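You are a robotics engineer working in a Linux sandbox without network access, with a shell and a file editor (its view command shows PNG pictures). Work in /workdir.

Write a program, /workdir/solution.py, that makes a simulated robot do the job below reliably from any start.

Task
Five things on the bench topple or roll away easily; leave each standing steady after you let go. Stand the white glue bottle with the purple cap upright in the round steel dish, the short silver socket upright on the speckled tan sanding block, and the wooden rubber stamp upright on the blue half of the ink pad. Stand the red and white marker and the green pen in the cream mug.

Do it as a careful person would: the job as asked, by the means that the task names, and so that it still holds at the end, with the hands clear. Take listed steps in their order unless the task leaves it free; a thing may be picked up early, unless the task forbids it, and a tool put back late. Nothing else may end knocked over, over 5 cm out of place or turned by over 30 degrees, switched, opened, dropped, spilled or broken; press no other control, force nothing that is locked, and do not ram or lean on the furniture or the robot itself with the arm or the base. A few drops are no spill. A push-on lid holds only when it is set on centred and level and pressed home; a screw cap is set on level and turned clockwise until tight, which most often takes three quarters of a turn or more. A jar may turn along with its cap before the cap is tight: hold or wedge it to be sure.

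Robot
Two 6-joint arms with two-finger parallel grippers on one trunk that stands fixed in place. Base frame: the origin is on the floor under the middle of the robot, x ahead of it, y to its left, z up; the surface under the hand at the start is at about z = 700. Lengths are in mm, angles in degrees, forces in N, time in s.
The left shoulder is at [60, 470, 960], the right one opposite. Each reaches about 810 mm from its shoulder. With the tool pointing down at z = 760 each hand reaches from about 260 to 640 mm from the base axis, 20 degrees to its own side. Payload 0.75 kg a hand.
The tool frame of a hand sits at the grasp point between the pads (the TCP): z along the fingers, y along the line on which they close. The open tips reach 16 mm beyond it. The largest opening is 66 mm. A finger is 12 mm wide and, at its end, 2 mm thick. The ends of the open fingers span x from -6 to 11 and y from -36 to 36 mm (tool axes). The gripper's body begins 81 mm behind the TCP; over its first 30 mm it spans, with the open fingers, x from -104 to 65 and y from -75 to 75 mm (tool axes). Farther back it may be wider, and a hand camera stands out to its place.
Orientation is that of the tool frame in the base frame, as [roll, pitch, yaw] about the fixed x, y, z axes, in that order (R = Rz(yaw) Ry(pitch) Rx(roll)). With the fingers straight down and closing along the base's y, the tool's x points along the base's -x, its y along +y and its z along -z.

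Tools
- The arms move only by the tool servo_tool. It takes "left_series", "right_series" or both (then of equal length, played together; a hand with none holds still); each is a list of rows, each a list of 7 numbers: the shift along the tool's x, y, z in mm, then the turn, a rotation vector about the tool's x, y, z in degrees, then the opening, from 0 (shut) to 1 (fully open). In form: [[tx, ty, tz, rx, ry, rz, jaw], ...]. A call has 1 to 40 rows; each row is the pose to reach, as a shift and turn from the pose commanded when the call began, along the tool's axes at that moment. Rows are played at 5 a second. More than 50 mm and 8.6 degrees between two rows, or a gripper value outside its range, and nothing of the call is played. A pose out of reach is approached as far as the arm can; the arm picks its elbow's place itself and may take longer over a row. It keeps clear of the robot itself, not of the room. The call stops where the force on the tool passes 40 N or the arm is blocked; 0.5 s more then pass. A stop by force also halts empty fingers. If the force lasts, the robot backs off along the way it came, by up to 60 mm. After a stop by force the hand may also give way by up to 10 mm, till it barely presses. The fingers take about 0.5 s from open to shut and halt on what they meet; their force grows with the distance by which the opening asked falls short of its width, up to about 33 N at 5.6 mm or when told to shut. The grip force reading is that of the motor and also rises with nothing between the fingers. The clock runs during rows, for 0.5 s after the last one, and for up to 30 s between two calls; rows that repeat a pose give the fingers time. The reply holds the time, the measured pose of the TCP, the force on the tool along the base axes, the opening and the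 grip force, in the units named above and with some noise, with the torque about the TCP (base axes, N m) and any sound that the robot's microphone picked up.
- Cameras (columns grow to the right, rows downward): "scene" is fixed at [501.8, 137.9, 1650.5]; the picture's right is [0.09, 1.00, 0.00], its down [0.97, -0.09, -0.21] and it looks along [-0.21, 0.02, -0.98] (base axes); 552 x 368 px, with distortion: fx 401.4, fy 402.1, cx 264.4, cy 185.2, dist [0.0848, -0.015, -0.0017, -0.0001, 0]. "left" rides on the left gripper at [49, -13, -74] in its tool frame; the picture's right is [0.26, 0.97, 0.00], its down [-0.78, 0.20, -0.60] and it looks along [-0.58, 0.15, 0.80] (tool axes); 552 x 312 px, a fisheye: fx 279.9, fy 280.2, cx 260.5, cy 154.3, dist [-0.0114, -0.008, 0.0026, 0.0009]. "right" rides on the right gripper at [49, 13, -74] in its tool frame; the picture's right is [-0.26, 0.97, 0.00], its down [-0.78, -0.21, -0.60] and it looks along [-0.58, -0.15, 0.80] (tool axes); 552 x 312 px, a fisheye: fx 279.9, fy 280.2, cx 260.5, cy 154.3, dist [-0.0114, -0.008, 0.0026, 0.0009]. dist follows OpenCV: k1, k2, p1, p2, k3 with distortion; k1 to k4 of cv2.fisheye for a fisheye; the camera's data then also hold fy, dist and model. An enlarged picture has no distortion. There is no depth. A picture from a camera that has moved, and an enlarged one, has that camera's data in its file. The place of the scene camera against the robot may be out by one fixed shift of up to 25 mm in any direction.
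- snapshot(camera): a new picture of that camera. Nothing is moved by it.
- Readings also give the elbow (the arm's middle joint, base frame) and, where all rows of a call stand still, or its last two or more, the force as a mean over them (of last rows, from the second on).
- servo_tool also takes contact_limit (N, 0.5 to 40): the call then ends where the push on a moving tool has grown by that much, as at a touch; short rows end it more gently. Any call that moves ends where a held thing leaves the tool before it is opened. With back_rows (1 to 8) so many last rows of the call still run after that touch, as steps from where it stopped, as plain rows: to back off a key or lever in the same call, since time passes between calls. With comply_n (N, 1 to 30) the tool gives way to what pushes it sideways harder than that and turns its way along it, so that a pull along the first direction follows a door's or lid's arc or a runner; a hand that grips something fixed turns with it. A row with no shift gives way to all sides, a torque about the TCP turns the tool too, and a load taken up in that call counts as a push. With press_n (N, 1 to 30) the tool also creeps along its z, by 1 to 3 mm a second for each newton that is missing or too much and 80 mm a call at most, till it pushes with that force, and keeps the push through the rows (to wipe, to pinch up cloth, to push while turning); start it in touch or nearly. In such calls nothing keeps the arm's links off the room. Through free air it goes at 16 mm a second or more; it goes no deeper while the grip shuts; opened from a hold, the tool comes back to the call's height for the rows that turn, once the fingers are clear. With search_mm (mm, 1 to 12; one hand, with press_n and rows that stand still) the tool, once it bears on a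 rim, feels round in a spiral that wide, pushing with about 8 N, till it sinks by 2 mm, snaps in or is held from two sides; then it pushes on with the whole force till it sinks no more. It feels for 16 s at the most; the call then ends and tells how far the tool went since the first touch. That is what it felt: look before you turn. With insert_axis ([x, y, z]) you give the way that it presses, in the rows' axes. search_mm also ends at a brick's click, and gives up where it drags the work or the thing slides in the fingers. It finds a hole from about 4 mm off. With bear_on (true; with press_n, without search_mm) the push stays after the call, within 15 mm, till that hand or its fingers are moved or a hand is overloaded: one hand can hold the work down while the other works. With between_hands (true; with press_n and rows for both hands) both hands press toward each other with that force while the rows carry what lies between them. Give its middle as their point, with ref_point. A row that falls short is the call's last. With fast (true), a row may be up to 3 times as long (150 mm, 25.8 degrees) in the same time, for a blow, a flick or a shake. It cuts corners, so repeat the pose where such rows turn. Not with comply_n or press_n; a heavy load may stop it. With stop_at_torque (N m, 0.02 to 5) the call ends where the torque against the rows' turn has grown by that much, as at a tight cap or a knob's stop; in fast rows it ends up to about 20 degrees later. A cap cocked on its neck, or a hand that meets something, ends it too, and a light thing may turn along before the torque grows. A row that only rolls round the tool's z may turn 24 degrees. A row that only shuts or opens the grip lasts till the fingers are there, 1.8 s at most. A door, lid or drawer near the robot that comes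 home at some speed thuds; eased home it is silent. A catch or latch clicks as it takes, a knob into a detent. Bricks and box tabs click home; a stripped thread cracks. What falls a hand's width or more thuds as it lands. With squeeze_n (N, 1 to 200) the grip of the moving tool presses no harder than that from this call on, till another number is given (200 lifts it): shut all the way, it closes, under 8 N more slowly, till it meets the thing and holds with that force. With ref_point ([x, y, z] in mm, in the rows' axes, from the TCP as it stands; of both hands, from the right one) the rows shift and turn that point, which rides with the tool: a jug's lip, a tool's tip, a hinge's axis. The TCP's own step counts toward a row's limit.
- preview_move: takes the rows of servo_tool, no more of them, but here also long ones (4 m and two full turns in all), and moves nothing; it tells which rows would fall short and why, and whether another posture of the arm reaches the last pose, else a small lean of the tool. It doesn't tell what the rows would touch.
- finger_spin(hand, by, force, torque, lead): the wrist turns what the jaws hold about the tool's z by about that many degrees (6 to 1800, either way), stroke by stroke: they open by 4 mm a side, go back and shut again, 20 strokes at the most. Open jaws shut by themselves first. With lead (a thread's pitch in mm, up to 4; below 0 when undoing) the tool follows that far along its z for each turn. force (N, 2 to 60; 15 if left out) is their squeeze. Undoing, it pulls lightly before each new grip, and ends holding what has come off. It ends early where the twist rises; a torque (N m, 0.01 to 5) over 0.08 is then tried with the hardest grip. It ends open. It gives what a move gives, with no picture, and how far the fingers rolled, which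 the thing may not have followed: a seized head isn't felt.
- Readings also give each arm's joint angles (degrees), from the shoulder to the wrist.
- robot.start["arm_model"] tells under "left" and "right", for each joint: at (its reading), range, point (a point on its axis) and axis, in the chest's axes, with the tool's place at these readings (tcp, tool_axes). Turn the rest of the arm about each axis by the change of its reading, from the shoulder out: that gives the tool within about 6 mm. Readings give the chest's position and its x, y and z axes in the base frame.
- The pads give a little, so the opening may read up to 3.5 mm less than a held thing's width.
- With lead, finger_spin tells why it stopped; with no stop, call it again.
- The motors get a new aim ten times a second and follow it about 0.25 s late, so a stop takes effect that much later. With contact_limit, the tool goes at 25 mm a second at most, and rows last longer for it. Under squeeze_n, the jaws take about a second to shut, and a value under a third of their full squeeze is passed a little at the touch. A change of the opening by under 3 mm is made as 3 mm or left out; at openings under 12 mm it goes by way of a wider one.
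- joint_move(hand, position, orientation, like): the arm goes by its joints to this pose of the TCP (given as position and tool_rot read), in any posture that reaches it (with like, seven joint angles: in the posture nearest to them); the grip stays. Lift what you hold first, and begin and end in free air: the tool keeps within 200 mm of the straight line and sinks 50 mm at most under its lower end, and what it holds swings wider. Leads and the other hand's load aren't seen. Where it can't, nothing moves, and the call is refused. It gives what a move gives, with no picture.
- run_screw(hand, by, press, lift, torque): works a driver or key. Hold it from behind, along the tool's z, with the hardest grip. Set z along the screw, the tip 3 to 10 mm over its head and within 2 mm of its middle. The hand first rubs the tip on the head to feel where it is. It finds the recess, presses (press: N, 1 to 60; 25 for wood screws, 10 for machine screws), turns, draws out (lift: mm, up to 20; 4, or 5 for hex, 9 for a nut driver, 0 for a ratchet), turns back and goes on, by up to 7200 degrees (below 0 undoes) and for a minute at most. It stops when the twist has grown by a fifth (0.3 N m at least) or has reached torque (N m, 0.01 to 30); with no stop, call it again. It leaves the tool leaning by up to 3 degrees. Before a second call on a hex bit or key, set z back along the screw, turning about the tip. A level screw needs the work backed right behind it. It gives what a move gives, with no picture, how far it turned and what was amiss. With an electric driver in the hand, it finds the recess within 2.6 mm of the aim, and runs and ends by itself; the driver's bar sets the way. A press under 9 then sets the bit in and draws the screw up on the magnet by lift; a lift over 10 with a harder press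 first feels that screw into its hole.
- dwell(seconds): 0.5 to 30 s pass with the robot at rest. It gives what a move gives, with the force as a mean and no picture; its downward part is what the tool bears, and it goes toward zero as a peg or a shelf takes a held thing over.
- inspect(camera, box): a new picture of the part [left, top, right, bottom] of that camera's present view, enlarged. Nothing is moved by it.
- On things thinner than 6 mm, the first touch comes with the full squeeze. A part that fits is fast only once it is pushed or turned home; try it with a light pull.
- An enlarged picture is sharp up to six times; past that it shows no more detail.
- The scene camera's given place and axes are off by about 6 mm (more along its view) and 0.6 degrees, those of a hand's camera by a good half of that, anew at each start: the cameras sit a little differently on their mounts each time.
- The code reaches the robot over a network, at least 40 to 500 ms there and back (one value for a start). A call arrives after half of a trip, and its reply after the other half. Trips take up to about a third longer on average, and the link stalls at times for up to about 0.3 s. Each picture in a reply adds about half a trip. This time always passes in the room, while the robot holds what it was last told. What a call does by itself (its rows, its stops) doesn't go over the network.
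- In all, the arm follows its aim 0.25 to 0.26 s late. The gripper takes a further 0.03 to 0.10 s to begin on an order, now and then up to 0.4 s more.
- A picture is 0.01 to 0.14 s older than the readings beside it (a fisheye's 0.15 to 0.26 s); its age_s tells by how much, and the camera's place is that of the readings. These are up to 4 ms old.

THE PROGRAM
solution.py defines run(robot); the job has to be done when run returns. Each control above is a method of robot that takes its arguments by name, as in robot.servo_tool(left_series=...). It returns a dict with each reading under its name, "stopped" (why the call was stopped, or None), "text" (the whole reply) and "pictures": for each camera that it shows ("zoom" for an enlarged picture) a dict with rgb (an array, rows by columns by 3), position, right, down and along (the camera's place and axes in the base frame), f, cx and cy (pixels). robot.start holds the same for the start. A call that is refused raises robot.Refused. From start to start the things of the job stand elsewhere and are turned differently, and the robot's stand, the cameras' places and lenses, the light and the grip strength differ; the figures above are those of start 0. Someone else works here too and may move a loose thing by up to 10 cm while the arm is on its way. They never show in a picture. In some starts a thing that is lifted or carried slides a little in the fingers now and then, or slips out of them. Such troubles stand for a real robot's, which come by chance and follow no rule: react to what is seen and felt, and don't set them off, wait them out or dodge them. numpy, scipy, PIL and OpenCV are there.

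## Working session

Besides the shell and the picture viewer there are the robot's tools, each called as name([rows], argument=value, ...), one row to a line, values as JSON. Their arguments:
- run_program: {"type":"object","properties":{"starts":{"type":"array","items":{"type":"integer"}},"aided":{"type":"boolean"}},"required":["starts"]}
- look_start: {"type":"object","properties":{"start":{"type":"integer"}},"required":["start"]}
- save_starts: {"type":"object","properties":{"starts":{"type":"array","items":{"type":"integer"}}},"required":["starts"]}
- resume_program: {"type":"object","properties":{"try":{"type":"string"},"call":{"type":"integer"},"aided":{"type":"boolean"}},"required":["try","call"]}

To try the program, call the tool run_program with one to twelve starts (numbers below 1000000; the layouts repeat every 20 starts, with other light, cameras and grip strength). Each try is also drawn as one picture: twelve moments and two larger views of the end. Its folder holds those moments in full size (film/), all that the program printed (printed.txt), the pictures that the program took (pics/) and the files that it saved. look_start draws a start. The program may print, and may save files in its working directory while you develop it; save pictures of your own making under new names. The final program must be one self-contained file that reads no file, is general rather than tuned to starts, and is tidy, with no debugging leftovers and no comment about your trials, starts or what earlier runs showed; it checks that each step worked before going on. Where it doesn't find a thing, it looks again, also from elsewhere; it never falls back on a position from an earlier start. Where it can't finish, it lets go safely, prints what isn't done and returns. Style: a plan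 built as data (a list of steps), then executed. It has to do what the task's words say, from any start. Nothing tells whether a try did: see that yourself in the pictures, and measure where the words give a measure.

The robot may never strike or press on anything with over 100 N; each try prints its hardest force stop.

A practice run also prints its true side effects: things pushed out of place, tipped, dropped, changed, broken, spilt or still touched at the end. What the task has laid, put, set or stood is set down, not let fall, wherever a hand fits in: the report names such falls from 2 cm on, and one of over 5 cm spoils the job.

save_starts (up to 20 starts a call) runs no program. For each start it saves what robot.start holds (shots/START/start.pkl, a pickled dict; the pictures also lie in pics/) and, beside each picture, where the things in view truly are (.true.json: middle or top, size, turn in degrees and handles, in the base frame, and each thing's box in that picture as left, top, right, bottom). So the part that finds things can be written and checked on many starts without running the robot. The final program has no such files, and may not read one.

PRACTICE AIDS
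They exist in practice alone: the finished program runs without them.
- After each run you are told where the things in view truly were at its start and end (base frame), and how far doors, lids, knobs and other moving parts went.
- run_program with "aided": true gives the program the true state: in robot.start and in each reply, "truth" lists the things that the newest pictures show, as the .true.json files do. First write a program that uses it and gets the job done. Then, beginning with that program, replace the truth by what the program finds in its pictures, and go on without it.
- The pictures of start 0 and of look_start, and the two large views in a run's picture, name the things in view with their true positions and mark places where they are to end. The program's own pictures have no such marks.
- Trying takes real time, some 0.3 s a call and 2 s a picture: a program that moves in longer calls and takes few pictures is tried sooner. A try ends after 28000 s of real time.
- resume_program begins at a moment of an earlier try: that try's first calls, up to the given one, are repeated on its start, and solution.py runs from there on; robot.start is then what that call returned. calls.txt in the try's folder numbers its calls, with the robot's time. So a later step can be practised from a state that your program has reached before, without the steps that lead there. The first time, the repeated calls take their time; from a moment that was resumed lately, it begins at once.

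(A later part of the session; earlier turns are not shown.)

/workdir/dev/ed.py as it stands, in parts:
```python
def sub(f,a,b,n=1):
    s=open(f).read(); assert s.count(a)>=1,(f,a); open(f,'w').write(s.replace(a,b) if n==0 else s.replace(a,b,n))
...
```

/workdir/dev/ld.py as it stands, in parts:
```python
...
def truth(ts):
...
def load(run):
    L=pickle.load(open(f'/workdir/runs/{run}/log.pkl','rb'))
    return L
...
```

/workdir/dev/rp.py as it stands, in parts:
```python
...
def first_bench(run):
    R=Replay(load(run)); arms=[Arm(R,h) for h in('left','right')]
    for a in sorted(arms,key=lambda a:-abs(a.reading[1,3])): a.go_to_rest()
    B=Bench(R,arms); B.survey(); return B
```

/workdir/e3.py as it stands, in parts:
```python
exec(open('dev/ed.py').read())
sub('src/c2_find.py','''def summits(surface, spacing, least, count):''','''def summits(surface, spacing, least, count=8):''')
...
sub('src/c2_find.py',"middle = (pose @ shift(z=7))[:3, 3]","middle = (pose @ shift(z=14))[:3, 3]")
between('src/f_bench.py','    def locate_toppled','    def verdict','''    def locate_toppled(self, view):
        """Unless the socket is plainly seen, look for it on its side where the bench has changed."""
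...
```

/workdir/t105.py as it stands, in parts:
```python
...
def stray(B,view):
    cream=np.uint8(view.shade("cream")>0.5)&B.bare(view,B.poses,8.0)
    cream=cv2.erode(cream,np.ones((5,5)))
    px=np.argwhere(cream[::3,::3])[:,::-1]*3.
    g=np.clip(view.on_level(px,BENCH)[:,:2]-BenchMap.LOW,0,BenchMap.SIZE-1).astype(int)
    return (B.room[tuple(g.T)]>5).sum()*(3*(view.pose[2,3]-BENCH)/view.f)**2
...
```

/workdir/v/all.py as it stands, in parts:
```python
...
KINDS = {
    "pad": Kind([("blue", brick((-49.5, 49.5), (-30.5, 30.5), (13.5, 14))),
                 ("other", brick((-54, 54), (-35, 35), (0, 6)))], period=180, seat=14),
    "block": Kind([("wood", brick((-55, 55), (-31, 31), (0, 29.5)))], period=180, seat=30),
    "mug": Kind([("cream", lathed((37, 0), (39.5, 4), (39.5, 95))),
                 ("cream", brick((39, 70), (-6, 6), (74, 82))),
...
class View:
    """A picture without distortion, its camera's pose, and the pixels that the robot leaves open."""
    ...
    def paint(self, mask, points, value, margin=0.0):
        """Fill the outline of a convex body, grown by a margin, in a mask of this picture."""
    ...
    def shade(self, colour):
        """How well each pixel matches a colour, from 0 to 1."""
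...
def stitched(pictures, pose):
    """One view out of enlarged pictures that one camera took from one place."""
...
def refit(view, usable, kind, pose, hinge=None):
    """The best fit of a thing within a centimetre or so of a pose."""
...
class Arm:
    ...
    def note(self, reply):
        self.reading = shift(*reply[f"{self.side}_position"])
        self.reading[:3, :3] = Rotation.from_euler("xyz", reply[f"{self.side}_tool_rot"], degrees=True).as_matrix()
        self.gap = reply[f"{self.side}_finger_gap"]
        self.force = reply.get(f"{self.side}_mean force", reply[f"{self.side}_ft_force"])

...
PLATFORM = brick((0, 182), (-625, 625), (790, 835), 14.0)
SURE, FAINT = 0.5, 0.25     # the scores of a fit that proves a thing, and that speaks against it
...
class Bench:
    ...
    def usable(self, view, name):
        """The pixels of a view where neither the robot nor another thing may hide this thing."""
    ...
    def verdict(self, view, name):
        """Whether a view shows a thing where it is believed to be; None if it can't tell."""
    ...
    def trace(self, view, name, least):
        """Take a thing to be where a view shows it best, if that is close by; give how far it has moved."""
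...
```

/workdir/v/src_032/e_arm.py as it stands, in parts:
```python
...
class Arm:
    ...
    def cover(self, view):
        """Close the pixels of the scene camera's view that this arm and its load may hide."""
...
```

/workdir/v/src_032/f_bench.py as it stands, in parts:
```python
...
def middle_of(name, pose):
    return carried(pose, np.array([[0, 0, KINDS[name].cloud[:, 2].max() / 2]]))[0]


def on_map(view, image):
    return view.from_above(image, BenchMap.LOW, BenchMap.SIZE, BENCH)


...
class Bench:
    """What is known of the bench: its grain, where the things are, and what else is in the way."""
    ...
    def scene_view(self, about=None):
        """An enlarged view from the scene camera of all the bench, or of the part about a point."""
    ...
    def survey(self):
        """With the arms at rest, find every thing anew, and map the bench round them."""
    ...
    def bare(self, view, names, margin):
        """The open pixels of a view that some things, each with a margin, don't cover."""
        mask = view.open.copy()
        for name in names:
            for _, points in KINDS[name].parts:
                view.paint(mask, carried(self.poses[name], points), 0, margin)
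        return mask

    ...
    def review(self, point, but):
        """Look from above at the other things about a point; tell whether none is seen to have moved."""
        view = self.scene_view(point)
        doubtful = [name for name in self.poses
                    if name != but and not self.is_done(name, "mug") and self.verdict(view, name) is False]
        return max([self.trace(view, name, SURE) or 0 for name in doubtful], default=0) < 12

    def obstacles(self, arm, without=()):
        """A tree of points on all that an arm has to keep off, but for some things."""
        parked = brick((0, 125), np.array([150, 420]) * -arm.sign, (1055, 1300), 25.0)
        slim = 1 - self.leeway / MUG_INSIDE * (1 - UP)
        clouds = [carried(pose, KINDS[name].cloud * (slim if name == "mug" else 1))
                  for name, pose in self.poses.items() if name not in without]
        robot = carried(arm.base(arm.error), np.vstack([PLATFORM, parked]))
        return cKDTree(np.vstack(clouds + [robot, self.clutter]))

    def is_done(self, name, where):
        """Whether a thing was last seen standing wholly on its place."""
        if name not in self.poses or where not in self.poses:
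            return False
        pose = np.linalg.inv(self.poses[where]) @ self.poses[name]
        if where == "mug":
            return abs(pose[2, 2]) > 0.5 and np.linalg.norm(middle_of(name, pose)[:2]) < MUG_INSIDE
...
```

View /workdir/v/a.png

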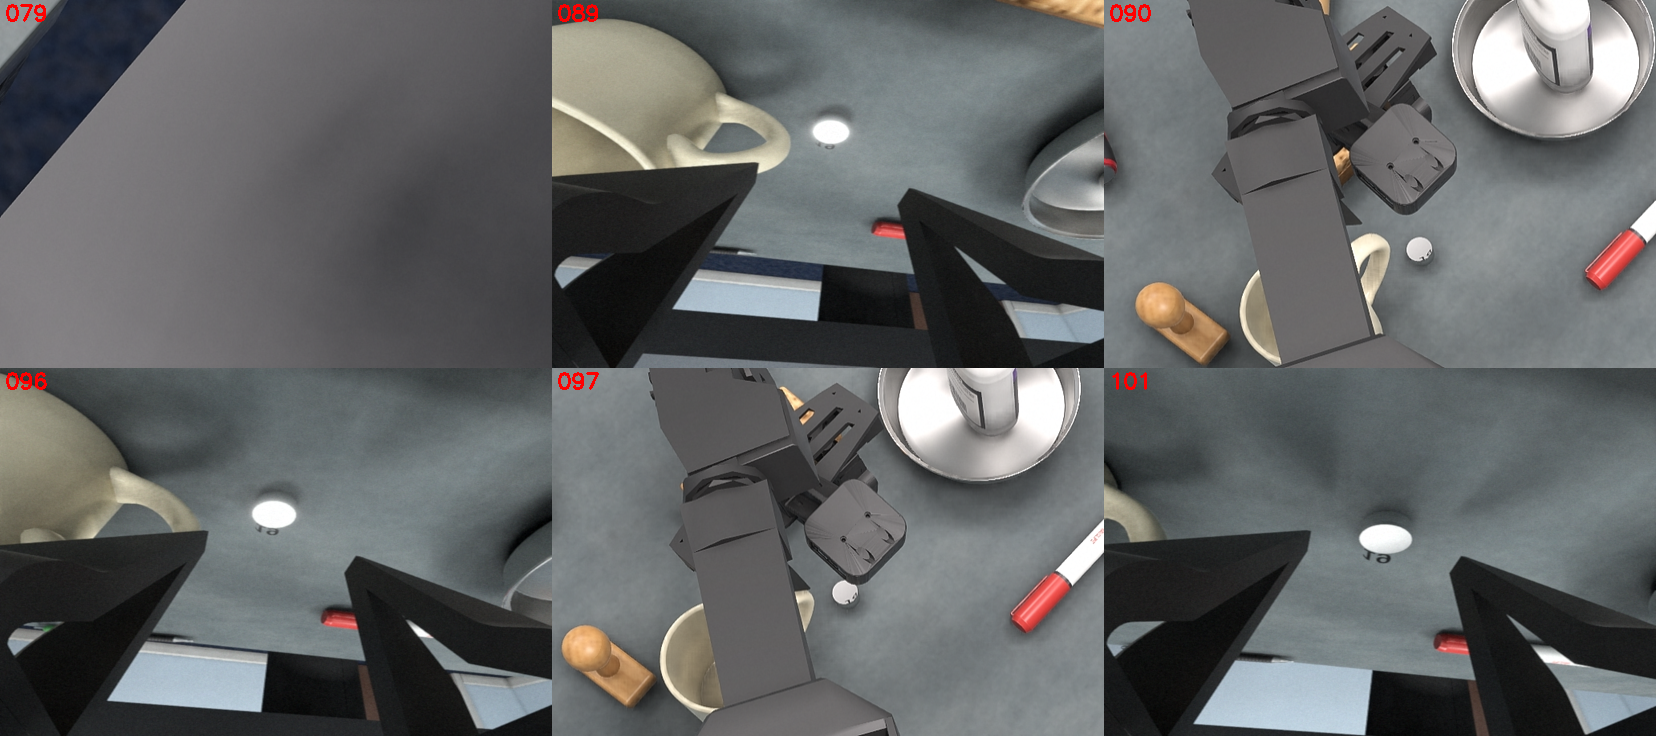

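```bash
cd /workdir && sed -n '/def cover/,/^    def /p' src/e_arm.py && cat > t107.py <<'EOF'
import sys
run=sys.argv[1]
src=open('t105.py').read().split("if __name__")[0]; exec(src)
def views2(run):
    B=first_bench(run); L=load(run); st=None
    for n,(c,k,o) in enumerate(L):
        if c!='inspect':
            st=None
            continue
        if k['camera']!='scene':
            st=o.get('state'); continue
        if not st: continue
        v=stitched([pic(L,n)],B.eye); v.paint(v.open,PLATFORM-(20,0,0),0)
        yield B,L,n,st,v
mug=None
for B,L,n,st,v in views2(run):
    for m in range(n,max(n-3,0),-1):
        t=truth(L[m][2].get('truth',[])).get('mug')
        if t: mug=t[0]; break
    if 'mug' not in st['poses']: continue
    last=[o for c,k,o in L[:n] if 'left_position' in o][-1]
    for a in B.arms:
        a.take(last)
        if a.side==st['side']:
            a.held,a.hold=st['held'],st['hold']; a.error=a.error
        else: a.held=None
        a.cover(v)
    B.poses=dict(st['poses'])
    off=-1 if mug is None else np.linalg.norm((mug-st['poses']['mug'][:3,3])[:2])
    p=B.poses['mug']; fit=refit(v,B.usable(v,'mug'),KINDS['mug'],p)
    ver=B.verdict(v,'mug'); tr=None
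    if ver is False: tr=B.trace(v,'mug',SURE)
    print(run,n,st['held'],ver,'off',round(off),'score %.2f shown %.2f away %.0f'%(fit.score,fit.shown,np.linalg.norm((fit.pose-p)[:3,3])),'trace',tr and round(tr),'stray',round(stray(B,v)),flush=True)
EOF
sed -n 1,110p src/e_arm.py
```

```text
    def cover(self, view):
        """Close the pixels of the scene camera's view that this arm and its load may hide."""
        centres, radii = self.balls(self.joints, self.gap)
        margin = 30.0 if self.last_seen is None else 8.0
        for pixel, size in zip(view.project(centres), (radii + margin) * view.f / view.depth(centres)):
            cv2.circle(view.open, pixel.round().astype(int), int(size), 0, -1)
        view.paint(view.open, np.vstack([self.shoulder, centres[-5:]]), 0, 55 + margin)
        self.cover_load(view, self.pose)

    def cover_load(self, view, tool):
# --------------------------------------------------------------------------------------- arm

FULL_GAP = 66.0
FULL_SQUEEZE, LIGHT_SQUEEZE = 200, 10
DOWN = turn(y=180)
FINGERTIP = np.array([4.0, 0.0, 16.0])
# joint angle minus its command: a sag and a friction, each a constant plus a share of the torque
SAG = np.array([[0, 0.085, -0.355, 0, 0, 0], [0, 0.157, 0.196, 0.3, 0.3, 0]])
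FRICTION = np.array([[0.16, 0.486, 0.2, 0.2, 0.27, 0.19], [0, 0.087, 0.07, 0, 0, 0]])
SOFTNESS = np.array([0.25, 0.36, 0.21])    # of the first three joints, in degrees per N m
STRETCHED = 68.0    # below this elbow angle, shoulder and elbow friction together read as nearly 40 N
TOUCH = 3.8         # a torque (N m) against the shoulder that is more than its friction
LEAST_STEP = np.array([0.04, 0.04, 0.05, 0.15, 0.15, 0.3])
# what sets the true hand off from its reading: the map's shift and turn, joint offsets, joint flex
ERROR_SIZE = np.array([15, 15, 6, 0.6, 0.6, 0.6, 0.8, 0.8, 0.8, 2.5, 2.5, 2.5, 0, 0.12, 0.15, 0.5, 0.5, 0])
ERROR_DRIFT = np.repeat([0.4, 0, 0.02, 0.05, 0, 0], 3)     # how these change for each 8 degrees of joint travel


def finger(gap, side):
    """The corners of a finger in the tool frame."""
    rows = ((16, (-0.8, 8.9), (0, 2.3)), (-14, (-11.4, 14.75), (2.9, 15.7)), (-55, (-26, 28), (6, 27)))
    return np.array([(x, side * (gap / 2 + y), z) for z, xs, ys in rows for x in xs for y in ys])


def hand_balls(gap):
    """Balls (x, y, z, radius) that fill the hand, the fingers first."""
    fingers = [(x, side * (gap / 2 + y), z, radius) for side in (-1, 1) for x, y, z, radius in (
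        (4, 2, 11, 5.5), (3, 4, 2, 8), (2, 8, -11, 12), (1, 12, -27, 16), (-10, 15, -48, 17), (12, 15, -48, 17))]
    body = [(0, y, -90, 24) for y in (-54, -27, 0, 27, 54)]
    body += [(0, side * (gap / 2 + 10), -68, 23) for side in (-1, 1)]
    body += [(-9, 0, -118, 38), (-50, 0, -127, 20), (-87, -8, -118, 32), (-87, 8, -118, 32), (48, 0, -88, 23),
             (0, 0, -160, 36), (0, 0, -200, 45)]
    return np.array(fingers + body, float)


class Arm:
    """One arm: where its hand truly is, and how to bring it to a pose in spite of its soft joints."""

    def __init__(self, robot, side):
        self.robot, self.side = robot, side
        self.sign = 1 if side == "left" else -1
        self.shoulder = np.array([60.0, 470.0 * self.sign, 960.0])
        self.rest = shift(45, 280 * self.sign, 1080) @ turn(z=-95 * self.sign) @ DOWN
        self.error, self.doubt = np.zeros(18), np.diag(ERROR_SIZE ** 2)
        self.heading, self.trim = np.zeros(6), np.zeros((3, 6))
        self.held, self.hold, self.may_swing = None, None, False
        self.opening, self.squeeze = FULL_GAP, FULL_SQUEEZE
        self.note(robot.start)
        self.commanded = self.reading
        self.mount = np.linalg.inv(self.reading) @ camera_pose(robot.start["pictures"][side])
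        self.lens, self.finger_views, self.last_seen = self.mount, [], None

    def note(self, reply):
        self.reading = shift(*reply[f"{self.side}_position"])
        self.reading[:3, :3] = Rotation.from_euler("xyz", reply[f"{self.side}_tool_rot"], degrees=True).as_matrix()
        self.gap = reply[f"{self.side}_finger_gap"]
        self.force = reply.get(f"{self.side}_mean force", reply[f"{self.side}_ft_force"])

    @property
    def joints(self):
        return inverse(self.shoulder, self.reading)

    @property
    def pose(self):
        return self.true_pose(self.joints, self.error)

    def torque(self, q):
        return gravity(self.shoulder, q, KINDS[self.held].load if self.held else 0.0)

    @staticmethod
    def base(error):
        """The robot's base frame in the frame of the map."""
        pivot = shift(400, 0, BENCH)
        return nudged(pivot, error[:6]) @ np.linalg.inv(pivot)

    def true_pose(self, q, error):
        return self.base(error) @ forward(self.shoulder, q + error[6:12] + error[12:] * self.torque(q))[0]

    def joints_for(self, T):
        q = inverse(self.shoulder, np.linalg.inv(self.base(self.error)) @ T) - self.error[6:12]
        return q - self.error[12:] * self.torque(q)

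    def balls(self, q, gap):
        """Centres and radii of balls that fill the hand and the forearm at these joint angles."""
        hand = hand_balls(gap)
        points = carried(self.base(self.error), forward(self.shoulder, q)[1])
        share = np.linspace(0, 0.8, 5)[:, None]
        forearm = points[..., 2:3, :] * (1 - share) + points[..., 3:4, :] * share
        centres = np.concatenate([carried(self.true_pose(q, self.error), hand[:, :3]), forearm], -2)
        return centres, np.r_[hand[:, 3], np.full(5, 45.0)]

    def cover(self, view):
        """Close the pixels of the scene camera's view that this arm and its load may hide."""
        centres, radii = self.balls(self.joints, self.gap)
        margin = 30.0 if self.last_seen is None else 8.0
        for pixel, size in zip(view.project(centres), (radii + margin) * view.f / view.depth(centres)):
            cv2.circle(view.open, pixel.round().astype(int), int(size), 0, -1)
        view.paint(view.open, np.vstack([self.shoulder, centres[-5:]]), 0, 55 + margin)
        self.cover_load(view, self.pose)

    def cover_load(self, view, tool):
        if self.held:
            for _, points in KINDS[self.held].parts:
                view.paint(view.open, carried(tool @ self.hold, points), 0, 5.0)

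    # ---- seeing

    def look(self, bench_map):
        """The view of the hand's camera, put in its true place by the bench's grain; None if that fails."""
        picture = self.robot.inspect(camera=self.side, box=[80, 0, 440, 240])["pictures"]["zoom"]
```

```bash
cd /workdir && python3 - <<'EOF'
s=open('t107.py').read()
s=s.replace("a.take(last)","a.note(last)").replace("a.held,a.hold=st['held'],st['hold']; a.error=a.error",
"a.held,a.hold=st['held'],st['hold']; a.error=np.zeros(18); a.error[:3]=(st['pose']-a.pose)[:3,3]; a.last_seen=1")
open('t107.py','w').write(s)
EOF
nproc; ls -d runs/0{19,20,21,22,23,24,25,26,27,29,30,31,33}_*/log.pkl | cut -d/ -f2 > v/list.txt; wc -l v/list.txt; time python3 t107.py 033_start113
```

```text
2
69 v/list.txt
Traceback (most recent call last):
  File "/workdir/t107.py", line 16, in <module>
    for B,L,n,st,v in views2(run):
                      ~~~~~~^^^^^
  File "/workdir/t107.py", line 5, in views2
    B=first_bench(run); L=load(run); st=None
  File "<string>", line 12, in first_bench
  File "<string>", line 34, in load
FileNotFoundError: [Errno 2] No such file or directory: '/workdir/runs/<function run at 0x7f7c8e3b99e0>/log.pkl'

real	0m0.367s
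user	0m0.511s
sys	0m0.051s
```

```bash
cd /workdir && sed -i 's/^run=sys.argv\[1\]$//; s/^mug=None$/mug=None; run=sys.argv[1]/' t107.py && time python3 t107.py 033_start113
```

```text
033_start113 16 None None off 6 score 0.00 shown 0.00 away 0 trace None stray 0
033_start113 19 None None off 6 score 0.00 shown 0.00 away 0 trace None stray 0
033_start113 28 bottle None off 6 score 0.00 shown 0.00 away 0 trace None stray 0
033_start113 33 bottle None off 6 score 0.00 shown 0.00 away 0 trace None stray 0
033_start113 71 None None off 90 score 0.00 shown 0.00 away 0 trace None stray 0
033_start113 74 None None off 90 score 0.00 shown 0.00 away 0 trace None stray 79
033_start113 79 None None off 90 score 0.00 shown 0.00 away 0 trace None stray 0
033_start113 84 socket None off 90 score 0.00 shown 0.00 away 0 trace None stray 0
033_start113 92 socket None off 90 score 0.00 shown 0.00 away 0 trace None stray 0
real	0m19.419s
user	0m19.404s
sys	0m0.386s
```

```bash
cd /workdir && sed -n 1,135p src/c1_view.py && cat runs/032_start113/pics/090_zoom.json && for n in 003 005 006 011 014 048 072 073 078 079; do python3 -c "
import json;d=json.load(open('runs/032_start113/pics/${n}_zoom.json'));print('$n',{k:d[k] for k in d if k in('position','cx','cy','f','fx')})"; done
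```

```text
# ---------------------------------------------------------------------------------- pictures

# colour: hue, its tolerance, and the saturations between which it fades in, against the bench
COLOURS = {
    "purple": (57, 24, 0.15, 0.40),
    "red": (-3, 24, 0.20, 0.55),
    "green": (-133, 32, 0.12, 0.35),
    "blue": (122, 20, 0.25, 0.55),
    "wood": (-54, 24, 0.14, 0.30),
    "cream": (-64, 32, 0.04, 0.11),
}
BENCH_TINT = np.array([-0.06, 0.0])


def camera_pose(picture):
    left, _, right = np.linalg.svd(np.array([picture["right"], picture["down"], picture["along"]], float).T)
    T = shift(*picture["position"])
    T[:3, :3] = left @ right
    return T


def tint_of(rgb):
    """Log red and log blue over green."""
    level = np.log(rgb.astype(np.float32) + 10)
    return level[..., ::2] - level[..., 1:2]


def bench_tone(pixels):
    """The tint and the grey level of the bench top, which many of these pixels show."""
    tint, grey = tint_of(pixels), pixels.mean(1)
    plain = (grey > 60) & (grey < 225) & (np.abs(tint - BENCH_TINT).max(1) < 0.13)
    if plain.sum() < 200:
        return BENCH_TINT, 130.0
    return np.median(tint[plain], axis=0), np.median(grey[plain])


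class View:
    """A picture without distortion, its camera's pose, and the pixels that the robot leaves open."""

    def __init__(self, rgb, pose, f, centre):
        self.rgb, self.pose, self.f, self.centre = rgb, pose, f, np.array(centre, float)
        self.open = (blur(rgb.max(2), 1.5) > 0).astype(np.uint8)
        self.shades = {}

    def project(self, points):
        local = (points - self.pose[:3, 3]) @ self.pose[:3, :3]
        return local[..., :2] / np.maximum(local[..., 2:], 3.0) * self.f + self.centre

    def depth(self, points):
        return (points - self.pose[:3, 3]) @ self.pose[:3, 2]

    def rays(self, pixels):
        """The directions in which pixels look, each one unit deep."""
        flat = (pixels - self.centre) / self.f
        return flat @ self.pose[:3, :2].T + self.pose[:3, 2]

    def on_level(self, pixels, z):
        rays = self.rays(pixels)
        return self.pose[:3, 3] + rays * (z - self.pose[2, 3]) / np.minimum(rays[..., 2:], -0.02)

    def paint(self, mask, points, value, margin=0.0):
        """Fill the outline of a convex body, grown by a margin, in a mask of this picture."""
        depth = self.depth(points)
        if depth.max() > 3.0:
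            hull = cv2.convexHull(np.clip(self.project(points[depth > 3.0]), -4000, 4000).round().astype(np.int32))
            cv2.fillConvexPoly(mask, hull, value)
            if margin:
                cv2.polylines(mask, [hull], True, value, int(2 * margin * self.f / max(depth.mean(), 40)) + 1)

    def from_above(self, image, low, size, z):
        """An image of this view redrawn on a level, one pixel a millimetre, rows along x."""
        points = grid(low[0] + np.arange(size[0]), low[1] + np.arange(size[1]), [z]).reshape(*size, 3)
        pixels = self.project(points).astype(np.float32)
        return cv2.remap(image, pixels, None, cv2.INTER_LINEAR)

    def shade(self, colour):
        """How well each pixel matches a colour, from 0 to 1."""
        if not self.shades:
            soft = blur(self.rgb.astype(np.float32), 0.8)
            bench_tint, bench_grey = bench_tone(self.rgb[self.open > 0][::7])
            red, blue = np.moveaxis(tint_of(soft) - bench_tint, 2, 0)
            glare = ramp(soft.max(2), 205, 255)
            hue, saturation = np.degrees(np.arctan2(blue, red)), np.hypot(red, blue) * (1 + glare)
            for name, (middle, tolerance, faint, full) in COLOURS.items():
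                off = np.abs((hue - middle + 180) % 360 - 180)
                self.shades[name] = ramp(-off, -tolerance - 10, -tolerance + 6) * ramp(saturation, faint, full)
            self.shades["blue"] *= ramp(soft[..., 2] / bench_grey, 0.6, 0.9)
            self.shades["cream"] *= ramp(-saturation, -0.50, -0.36) * ramp(soft[..., 0] / bench_grey, 0.3, 0.5)
            reach = 5 + 10 * self.f / (self.pose[2, 3] - BENCH)
            violet = ramp(-np.abs(hue), -65, -50) * ramp(saturation, 0.12, 0.18)    # varnish that mirrors the ink
            for name, sheen in ("cream", glare), ("wood", np.maximum(glare, violet)):
                nearby = cv2.dilate(blur(self.shades[name], 2.0), np.ones((int(reach), int(reach))))
                self.shades[name] = np.maximum(self.shades[name], np.minimum(sheen, nearby))
            self.shades["dark"] = ramp(-soft[..., 1] / bench_grey, -0.95, -0.55)
            self.shades["white"] = (ramp(soft.min(2), 1.1 * bench_grey, min(1.5 * bench_grey, 240))
                                    * np.maximum(ramp(-saturation, -0.25, -0.12), ramp(soft.min(2), 215, 240)))
        return self.shades[colour].astype(np.float32, copy=False)


def view_of(picture, pose):
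    return View(picture["rgb"], pose, picture["f"], (picture["cx"], picture["cy"]))


def stitched(pictures, pose):
    """One view out of enlarged pictures that one camera took from one place."""
    f = np.median([picture["f"] for picture in pictures])
    corners = np.vstack([(np.array([(0, 0), p["rgb"].shape[1::-1]]) - (p["cx"], p["cy"])) * f / p["f"]
                         for p in pictures])
    centre, size = -corners.min(0), np.ptp(corners, axis=0).astype(int)
    total = np.zeros((size[1], size[0], 4), np.float32)
    for p in pictures:
        scale = f / p["f"]
        warp = np.c_[scale * np.eye(2), centre - scale * np.array([p["cx"], p["cy"]])]
        weight = np.outer(*(np.minimum(np.hanning(n + 2)[1:-1], 0.2) for n in p["rgb"].shape[:2]))[..., None]
        tile = np.dstack([p["rgb"] * weight, weight]).astype(np.float32)
        total += cv2.warpAffine(tile, warp, tuple(size))
    rgb = total[..., :3] / np.maximum(total[..., 3:], 1e-12)
    return View(rgb.round().clip(0, 255).astype(np.uint8), pose, f, centre)


class BenchMap:
    """The grain of the bench top, by which a hand's camera tells where it is."""

    LOW, SIZE = np.array([120, -750]), np.array([800, 1500])

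    def __init__(self):
        self.total = np.zeros(self.SIZE, np.float32)
        self.weight = np.zeros(self.SIZE, np.float32)

    @staticmethod
    def grain(view, bare, low, size):
        """The fine mottle of the bare bench from above, at an even contrast, and where it is seen."""
        sigma = 0.4 * view.f / (view.pose[2, 3] - BENCH + 40)
        level = np.log(view.from_above(blur(view.rgb.astype(np.float32), sigma), low, size, BENCH) + 6)
        grey = level.mean(2)
{"position": [160.7, 318.9, 1625.0], "right": [-0.7486, -0.663, 0.0], "down": [-0.6391, 0.7217, -0.2658], "along": [0.1762, -0.199, -0.964], "f": 1331.7, "cx": 524.9, "cy": 343.2, "age_s": 0.101}003 {'position': [160.7, 318.9, 1625.0], 'f': 1346.9, 'cx': 737.3, 'cy': 519.3}
005 {'position': [160.7, 318.9, 1625.0], 'f': 1337.6, 'cx': 735.6, 'cy': 189.3}
006 {'position': [160.7, 318.9, 1625.0], 'f': 1344.4, 'cx': 736.9, 'cy': -141.9}
011 {'position': [160.7, 318.9, 1625.0], 'f': 1338.4, 'cx': -247.5, 'cy': 189.2}
014 {'position': [262.8, 81.8, 1009.7], 'f': 315.1, 'cx': 276.9, 'cy': 335.0}
048 {'position': [434.6, 38.6, 923.2], 'f': 315.1, 'cx': 276.9, 'cy': 335.0}
072 {'position': [160.7, 318.9, 1625.0], 'f': 1346.9, 'cx': 737.3, 'cy': 519.3}
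073 {'position': [160.7, 318.9, 1625.0], 'f': 1337.6, 'cx': 735.6, 'cy': 189.3}
078 {'position': [160.7, 318.9, 1625.0], 'f': 1346.1, 'cx': -248.6, 'cy': 518.6}
079 {'position': [160.7, 318.9, 1625.0], 'f': 1338.4, 'cx': -247.5, 'cy': 189.2}
```

```bash
cd /workdir && python3 - <<'EOF'
exec(open('dev/ed.py').read())
sub('src/f_bench.py','''        view = self.scene_view(point)
        doubtful = [name for name in self.poses
                    if name != but and not self.is_done(name, "mug") and self.verdict(view, name) is False]
        return max([self.trace(view, name, SURE) or 0 for name in doubtful], default=0) < 12
''','''        view = self.scene_view(point)
        pens = {name for name in self.poses if name != "mug" and self.is_done(name, "mug")}
        loose = self.poses.keys() - {but} - (pens and pens | {"mug"})
        doubtful = [name for name in sorted(loose) if self.verdict(view, name) is False]
        if max([self.trace(view, name, SURE) or 0 for name in doubtful], default=0) >= 12:
            return False
        return any(arm.held for arm in self.arms) or not self.mug_astray(view)

    def mug_astray(self, view):
        """Whether the mug's colour shows, if only past the edge of an arm, where the bench was free.
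        That is told once for each place where the mug is believed to be."""
        place = self.poses.get("mug", np.eye(4))[:3, 3]
        whole = View(view.rgb, view.pose, view.f, view.centre)
        cream = on_map(view, np.uint8(view.shade("cream") > 0.5) & self.bare(whole, self.poses, 8.0))
        area = np.count_nonzero(cv2.erode(cream, np.ones((5, 5))) & (self.room > 5))
        if area < 300 or np.linalg.norm(self.false_alarms.get("cream", -99) - place) < 5:
            return False
        self.false_alarms["cream"] = place
        return True
''')
EOF
cat > t108.py <<'EOF'
exec(open('dev/rp.py').read())
import json
R='runs/032_start113/pics/'
def P(n):
    d=json.load(open(R+n+'.json')); d['rgb']=cv2.imread(R+n+'.png')[:,:,::-1].copy(); d.setdefault('f',d.get('fx')); return d
class Fake:
    start={'pictures':{'scene':P('000_scene')}}
    q=[]
    def inspect(s,**k): return {'pictures':{'zoom':P(s.q.pop(0)+'_zoom')}}
F=Fake(); B=Bench(F,[])
def sv(ns):
    v=stitched([P(n+'_zoom') for n in ns],B.eye); v.paint(v.open,PLATFORM-(20,0,0),0); return v
B.scene_view=lambda about=None: cur
cur=sv(['003','005','006','007','008','009','010','011']); B.survey()
cur=sv(['072','073','074','075','076','077','078','079']); B.survey()
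print({n:middle_of(n,p).round() for n,p in B.poses.items()})
for n in '090','097':
    view=sv([n]); whole=view
    cream = on_map(view, np.uint8(view.shade("cream") > 0.5) & B.bare(whole, B.poses, 8.0))
    t=time.time(); print(n,np.count_nonzero(cv2.erode(cream, np.ones((5, 5))) & (B.room > 5)),B.mug_astray(view),time.time()-t)
EOF
python3 t108.py
```

```text
{'pad': array([399., 383., 707.]), 'block': array([602., 147., 715.]), 'mug': array([419., 223., 748.]), 'dish': array([516.,   2., 721.]), 'bottle': array([517.,  -2., 802.]), 'stamp': array([576., 333., 738.]), 'marker': array([377.,  47., 709.]), 'pen': array([267., 277., 705.]), 'socket': array([488., 179., 714.])}
090 1137 True 0.04448080062866211
097 2085 False 0.04297637939453125
```

```bash
cd /workdir && python3 - <<'EOF'
exec(open('dev/ed.py').read())
sub('src/f_bench.py','''        pens = {name for name in self.poses if name != "mug" and self.is_done(name, "mug")}
        loose = self.poses.keys() - {but} - (pens and pens | {"mug"})
        doubtful = [name for name in sorted(loose) if self.verdict(view, name) is False]
''','''        pens = [name for name in self.poses if name != "mug" and self.is_done(name, "mug")]
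        spared = [but, "mug", *pens] if pens else [but]     # pens would turn with their mug, so they wait for a survey
        doubtful = [name for name in self.poses if name not in spared and self.verdict(view, name) is False]
''')
EOF
./build.sh && python3 t61.py; awk 'length>119' solution.py; diff solution.py v/solution_032.py; cp solution.py v/solution_034.py; rm -rf v/src_034; cp -r src v/src_034
sed -i "s/'stray',round(stray(B,v))/'astray',(B.false_alarms.clear(),B.mug_astray(v))[1]/" t107.py
(cat v/list.txt | nice xargs -P 1 -n 1 python3 t107.py > v/mugv.txt 2> v/mugv.err &)
```

```text
1820 solution.py
unused def run
unused def __post_init__
unused def __init__
unused def __init__
unused def __init__
unused def __init__
1260,1277c1260,1262
<         pens = [name for name in self.poses if name != "mug" and self.is_done(name, "mug")]
<         spared = [but, "mug", *pens] if pens else [but]     # pens would turn with their mug, so they wait for a survey
<         doubtful = [name for name in self.poses if name not in spared and self.verdict(view, name) is False]
<         if max([self.trace(view, name, SURE) or 0 for name in doubtful], default=0) >= 12:
<             return False
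<         return any(arm.held for arm in self.arms) or not self.mug_astray(view)
< 
<     def mug_astray(self, view):
<         """Whether the mug's colour shows, if only past the edge of an arm, where the bench was free.
<         That is told once for each place where the mug is believed to be."""
<         place = self.poses.get("mug", np.eye(4))[:3, 3]
<         whole = View(view.rgb, view.pose, view.f, view.centre)
<         cream = on_map(view, np.uint8(view.shade("cream") > 0.5) & self.bare(whole, self.poses, 8.0))
<         area = np.count_nonzero(cv2.erode(cream, np.ones((5, 5))) & (self.room > 5))
<         if area < 300 or np.linalg.norm(self.false_alarms.get("cream", -99) - place) < 5:
<             return False
<         self.false_alarms["cream"] = place
<         return True
---
>         doubtful = [name for name in self.poses
>                     if name != but and not self.is_done(name, "mug") and self.verdict(view, name) is False]
>         return max([self.trace(view, name, SURE) or 0 for name in doubtful], default=0) < 12
```

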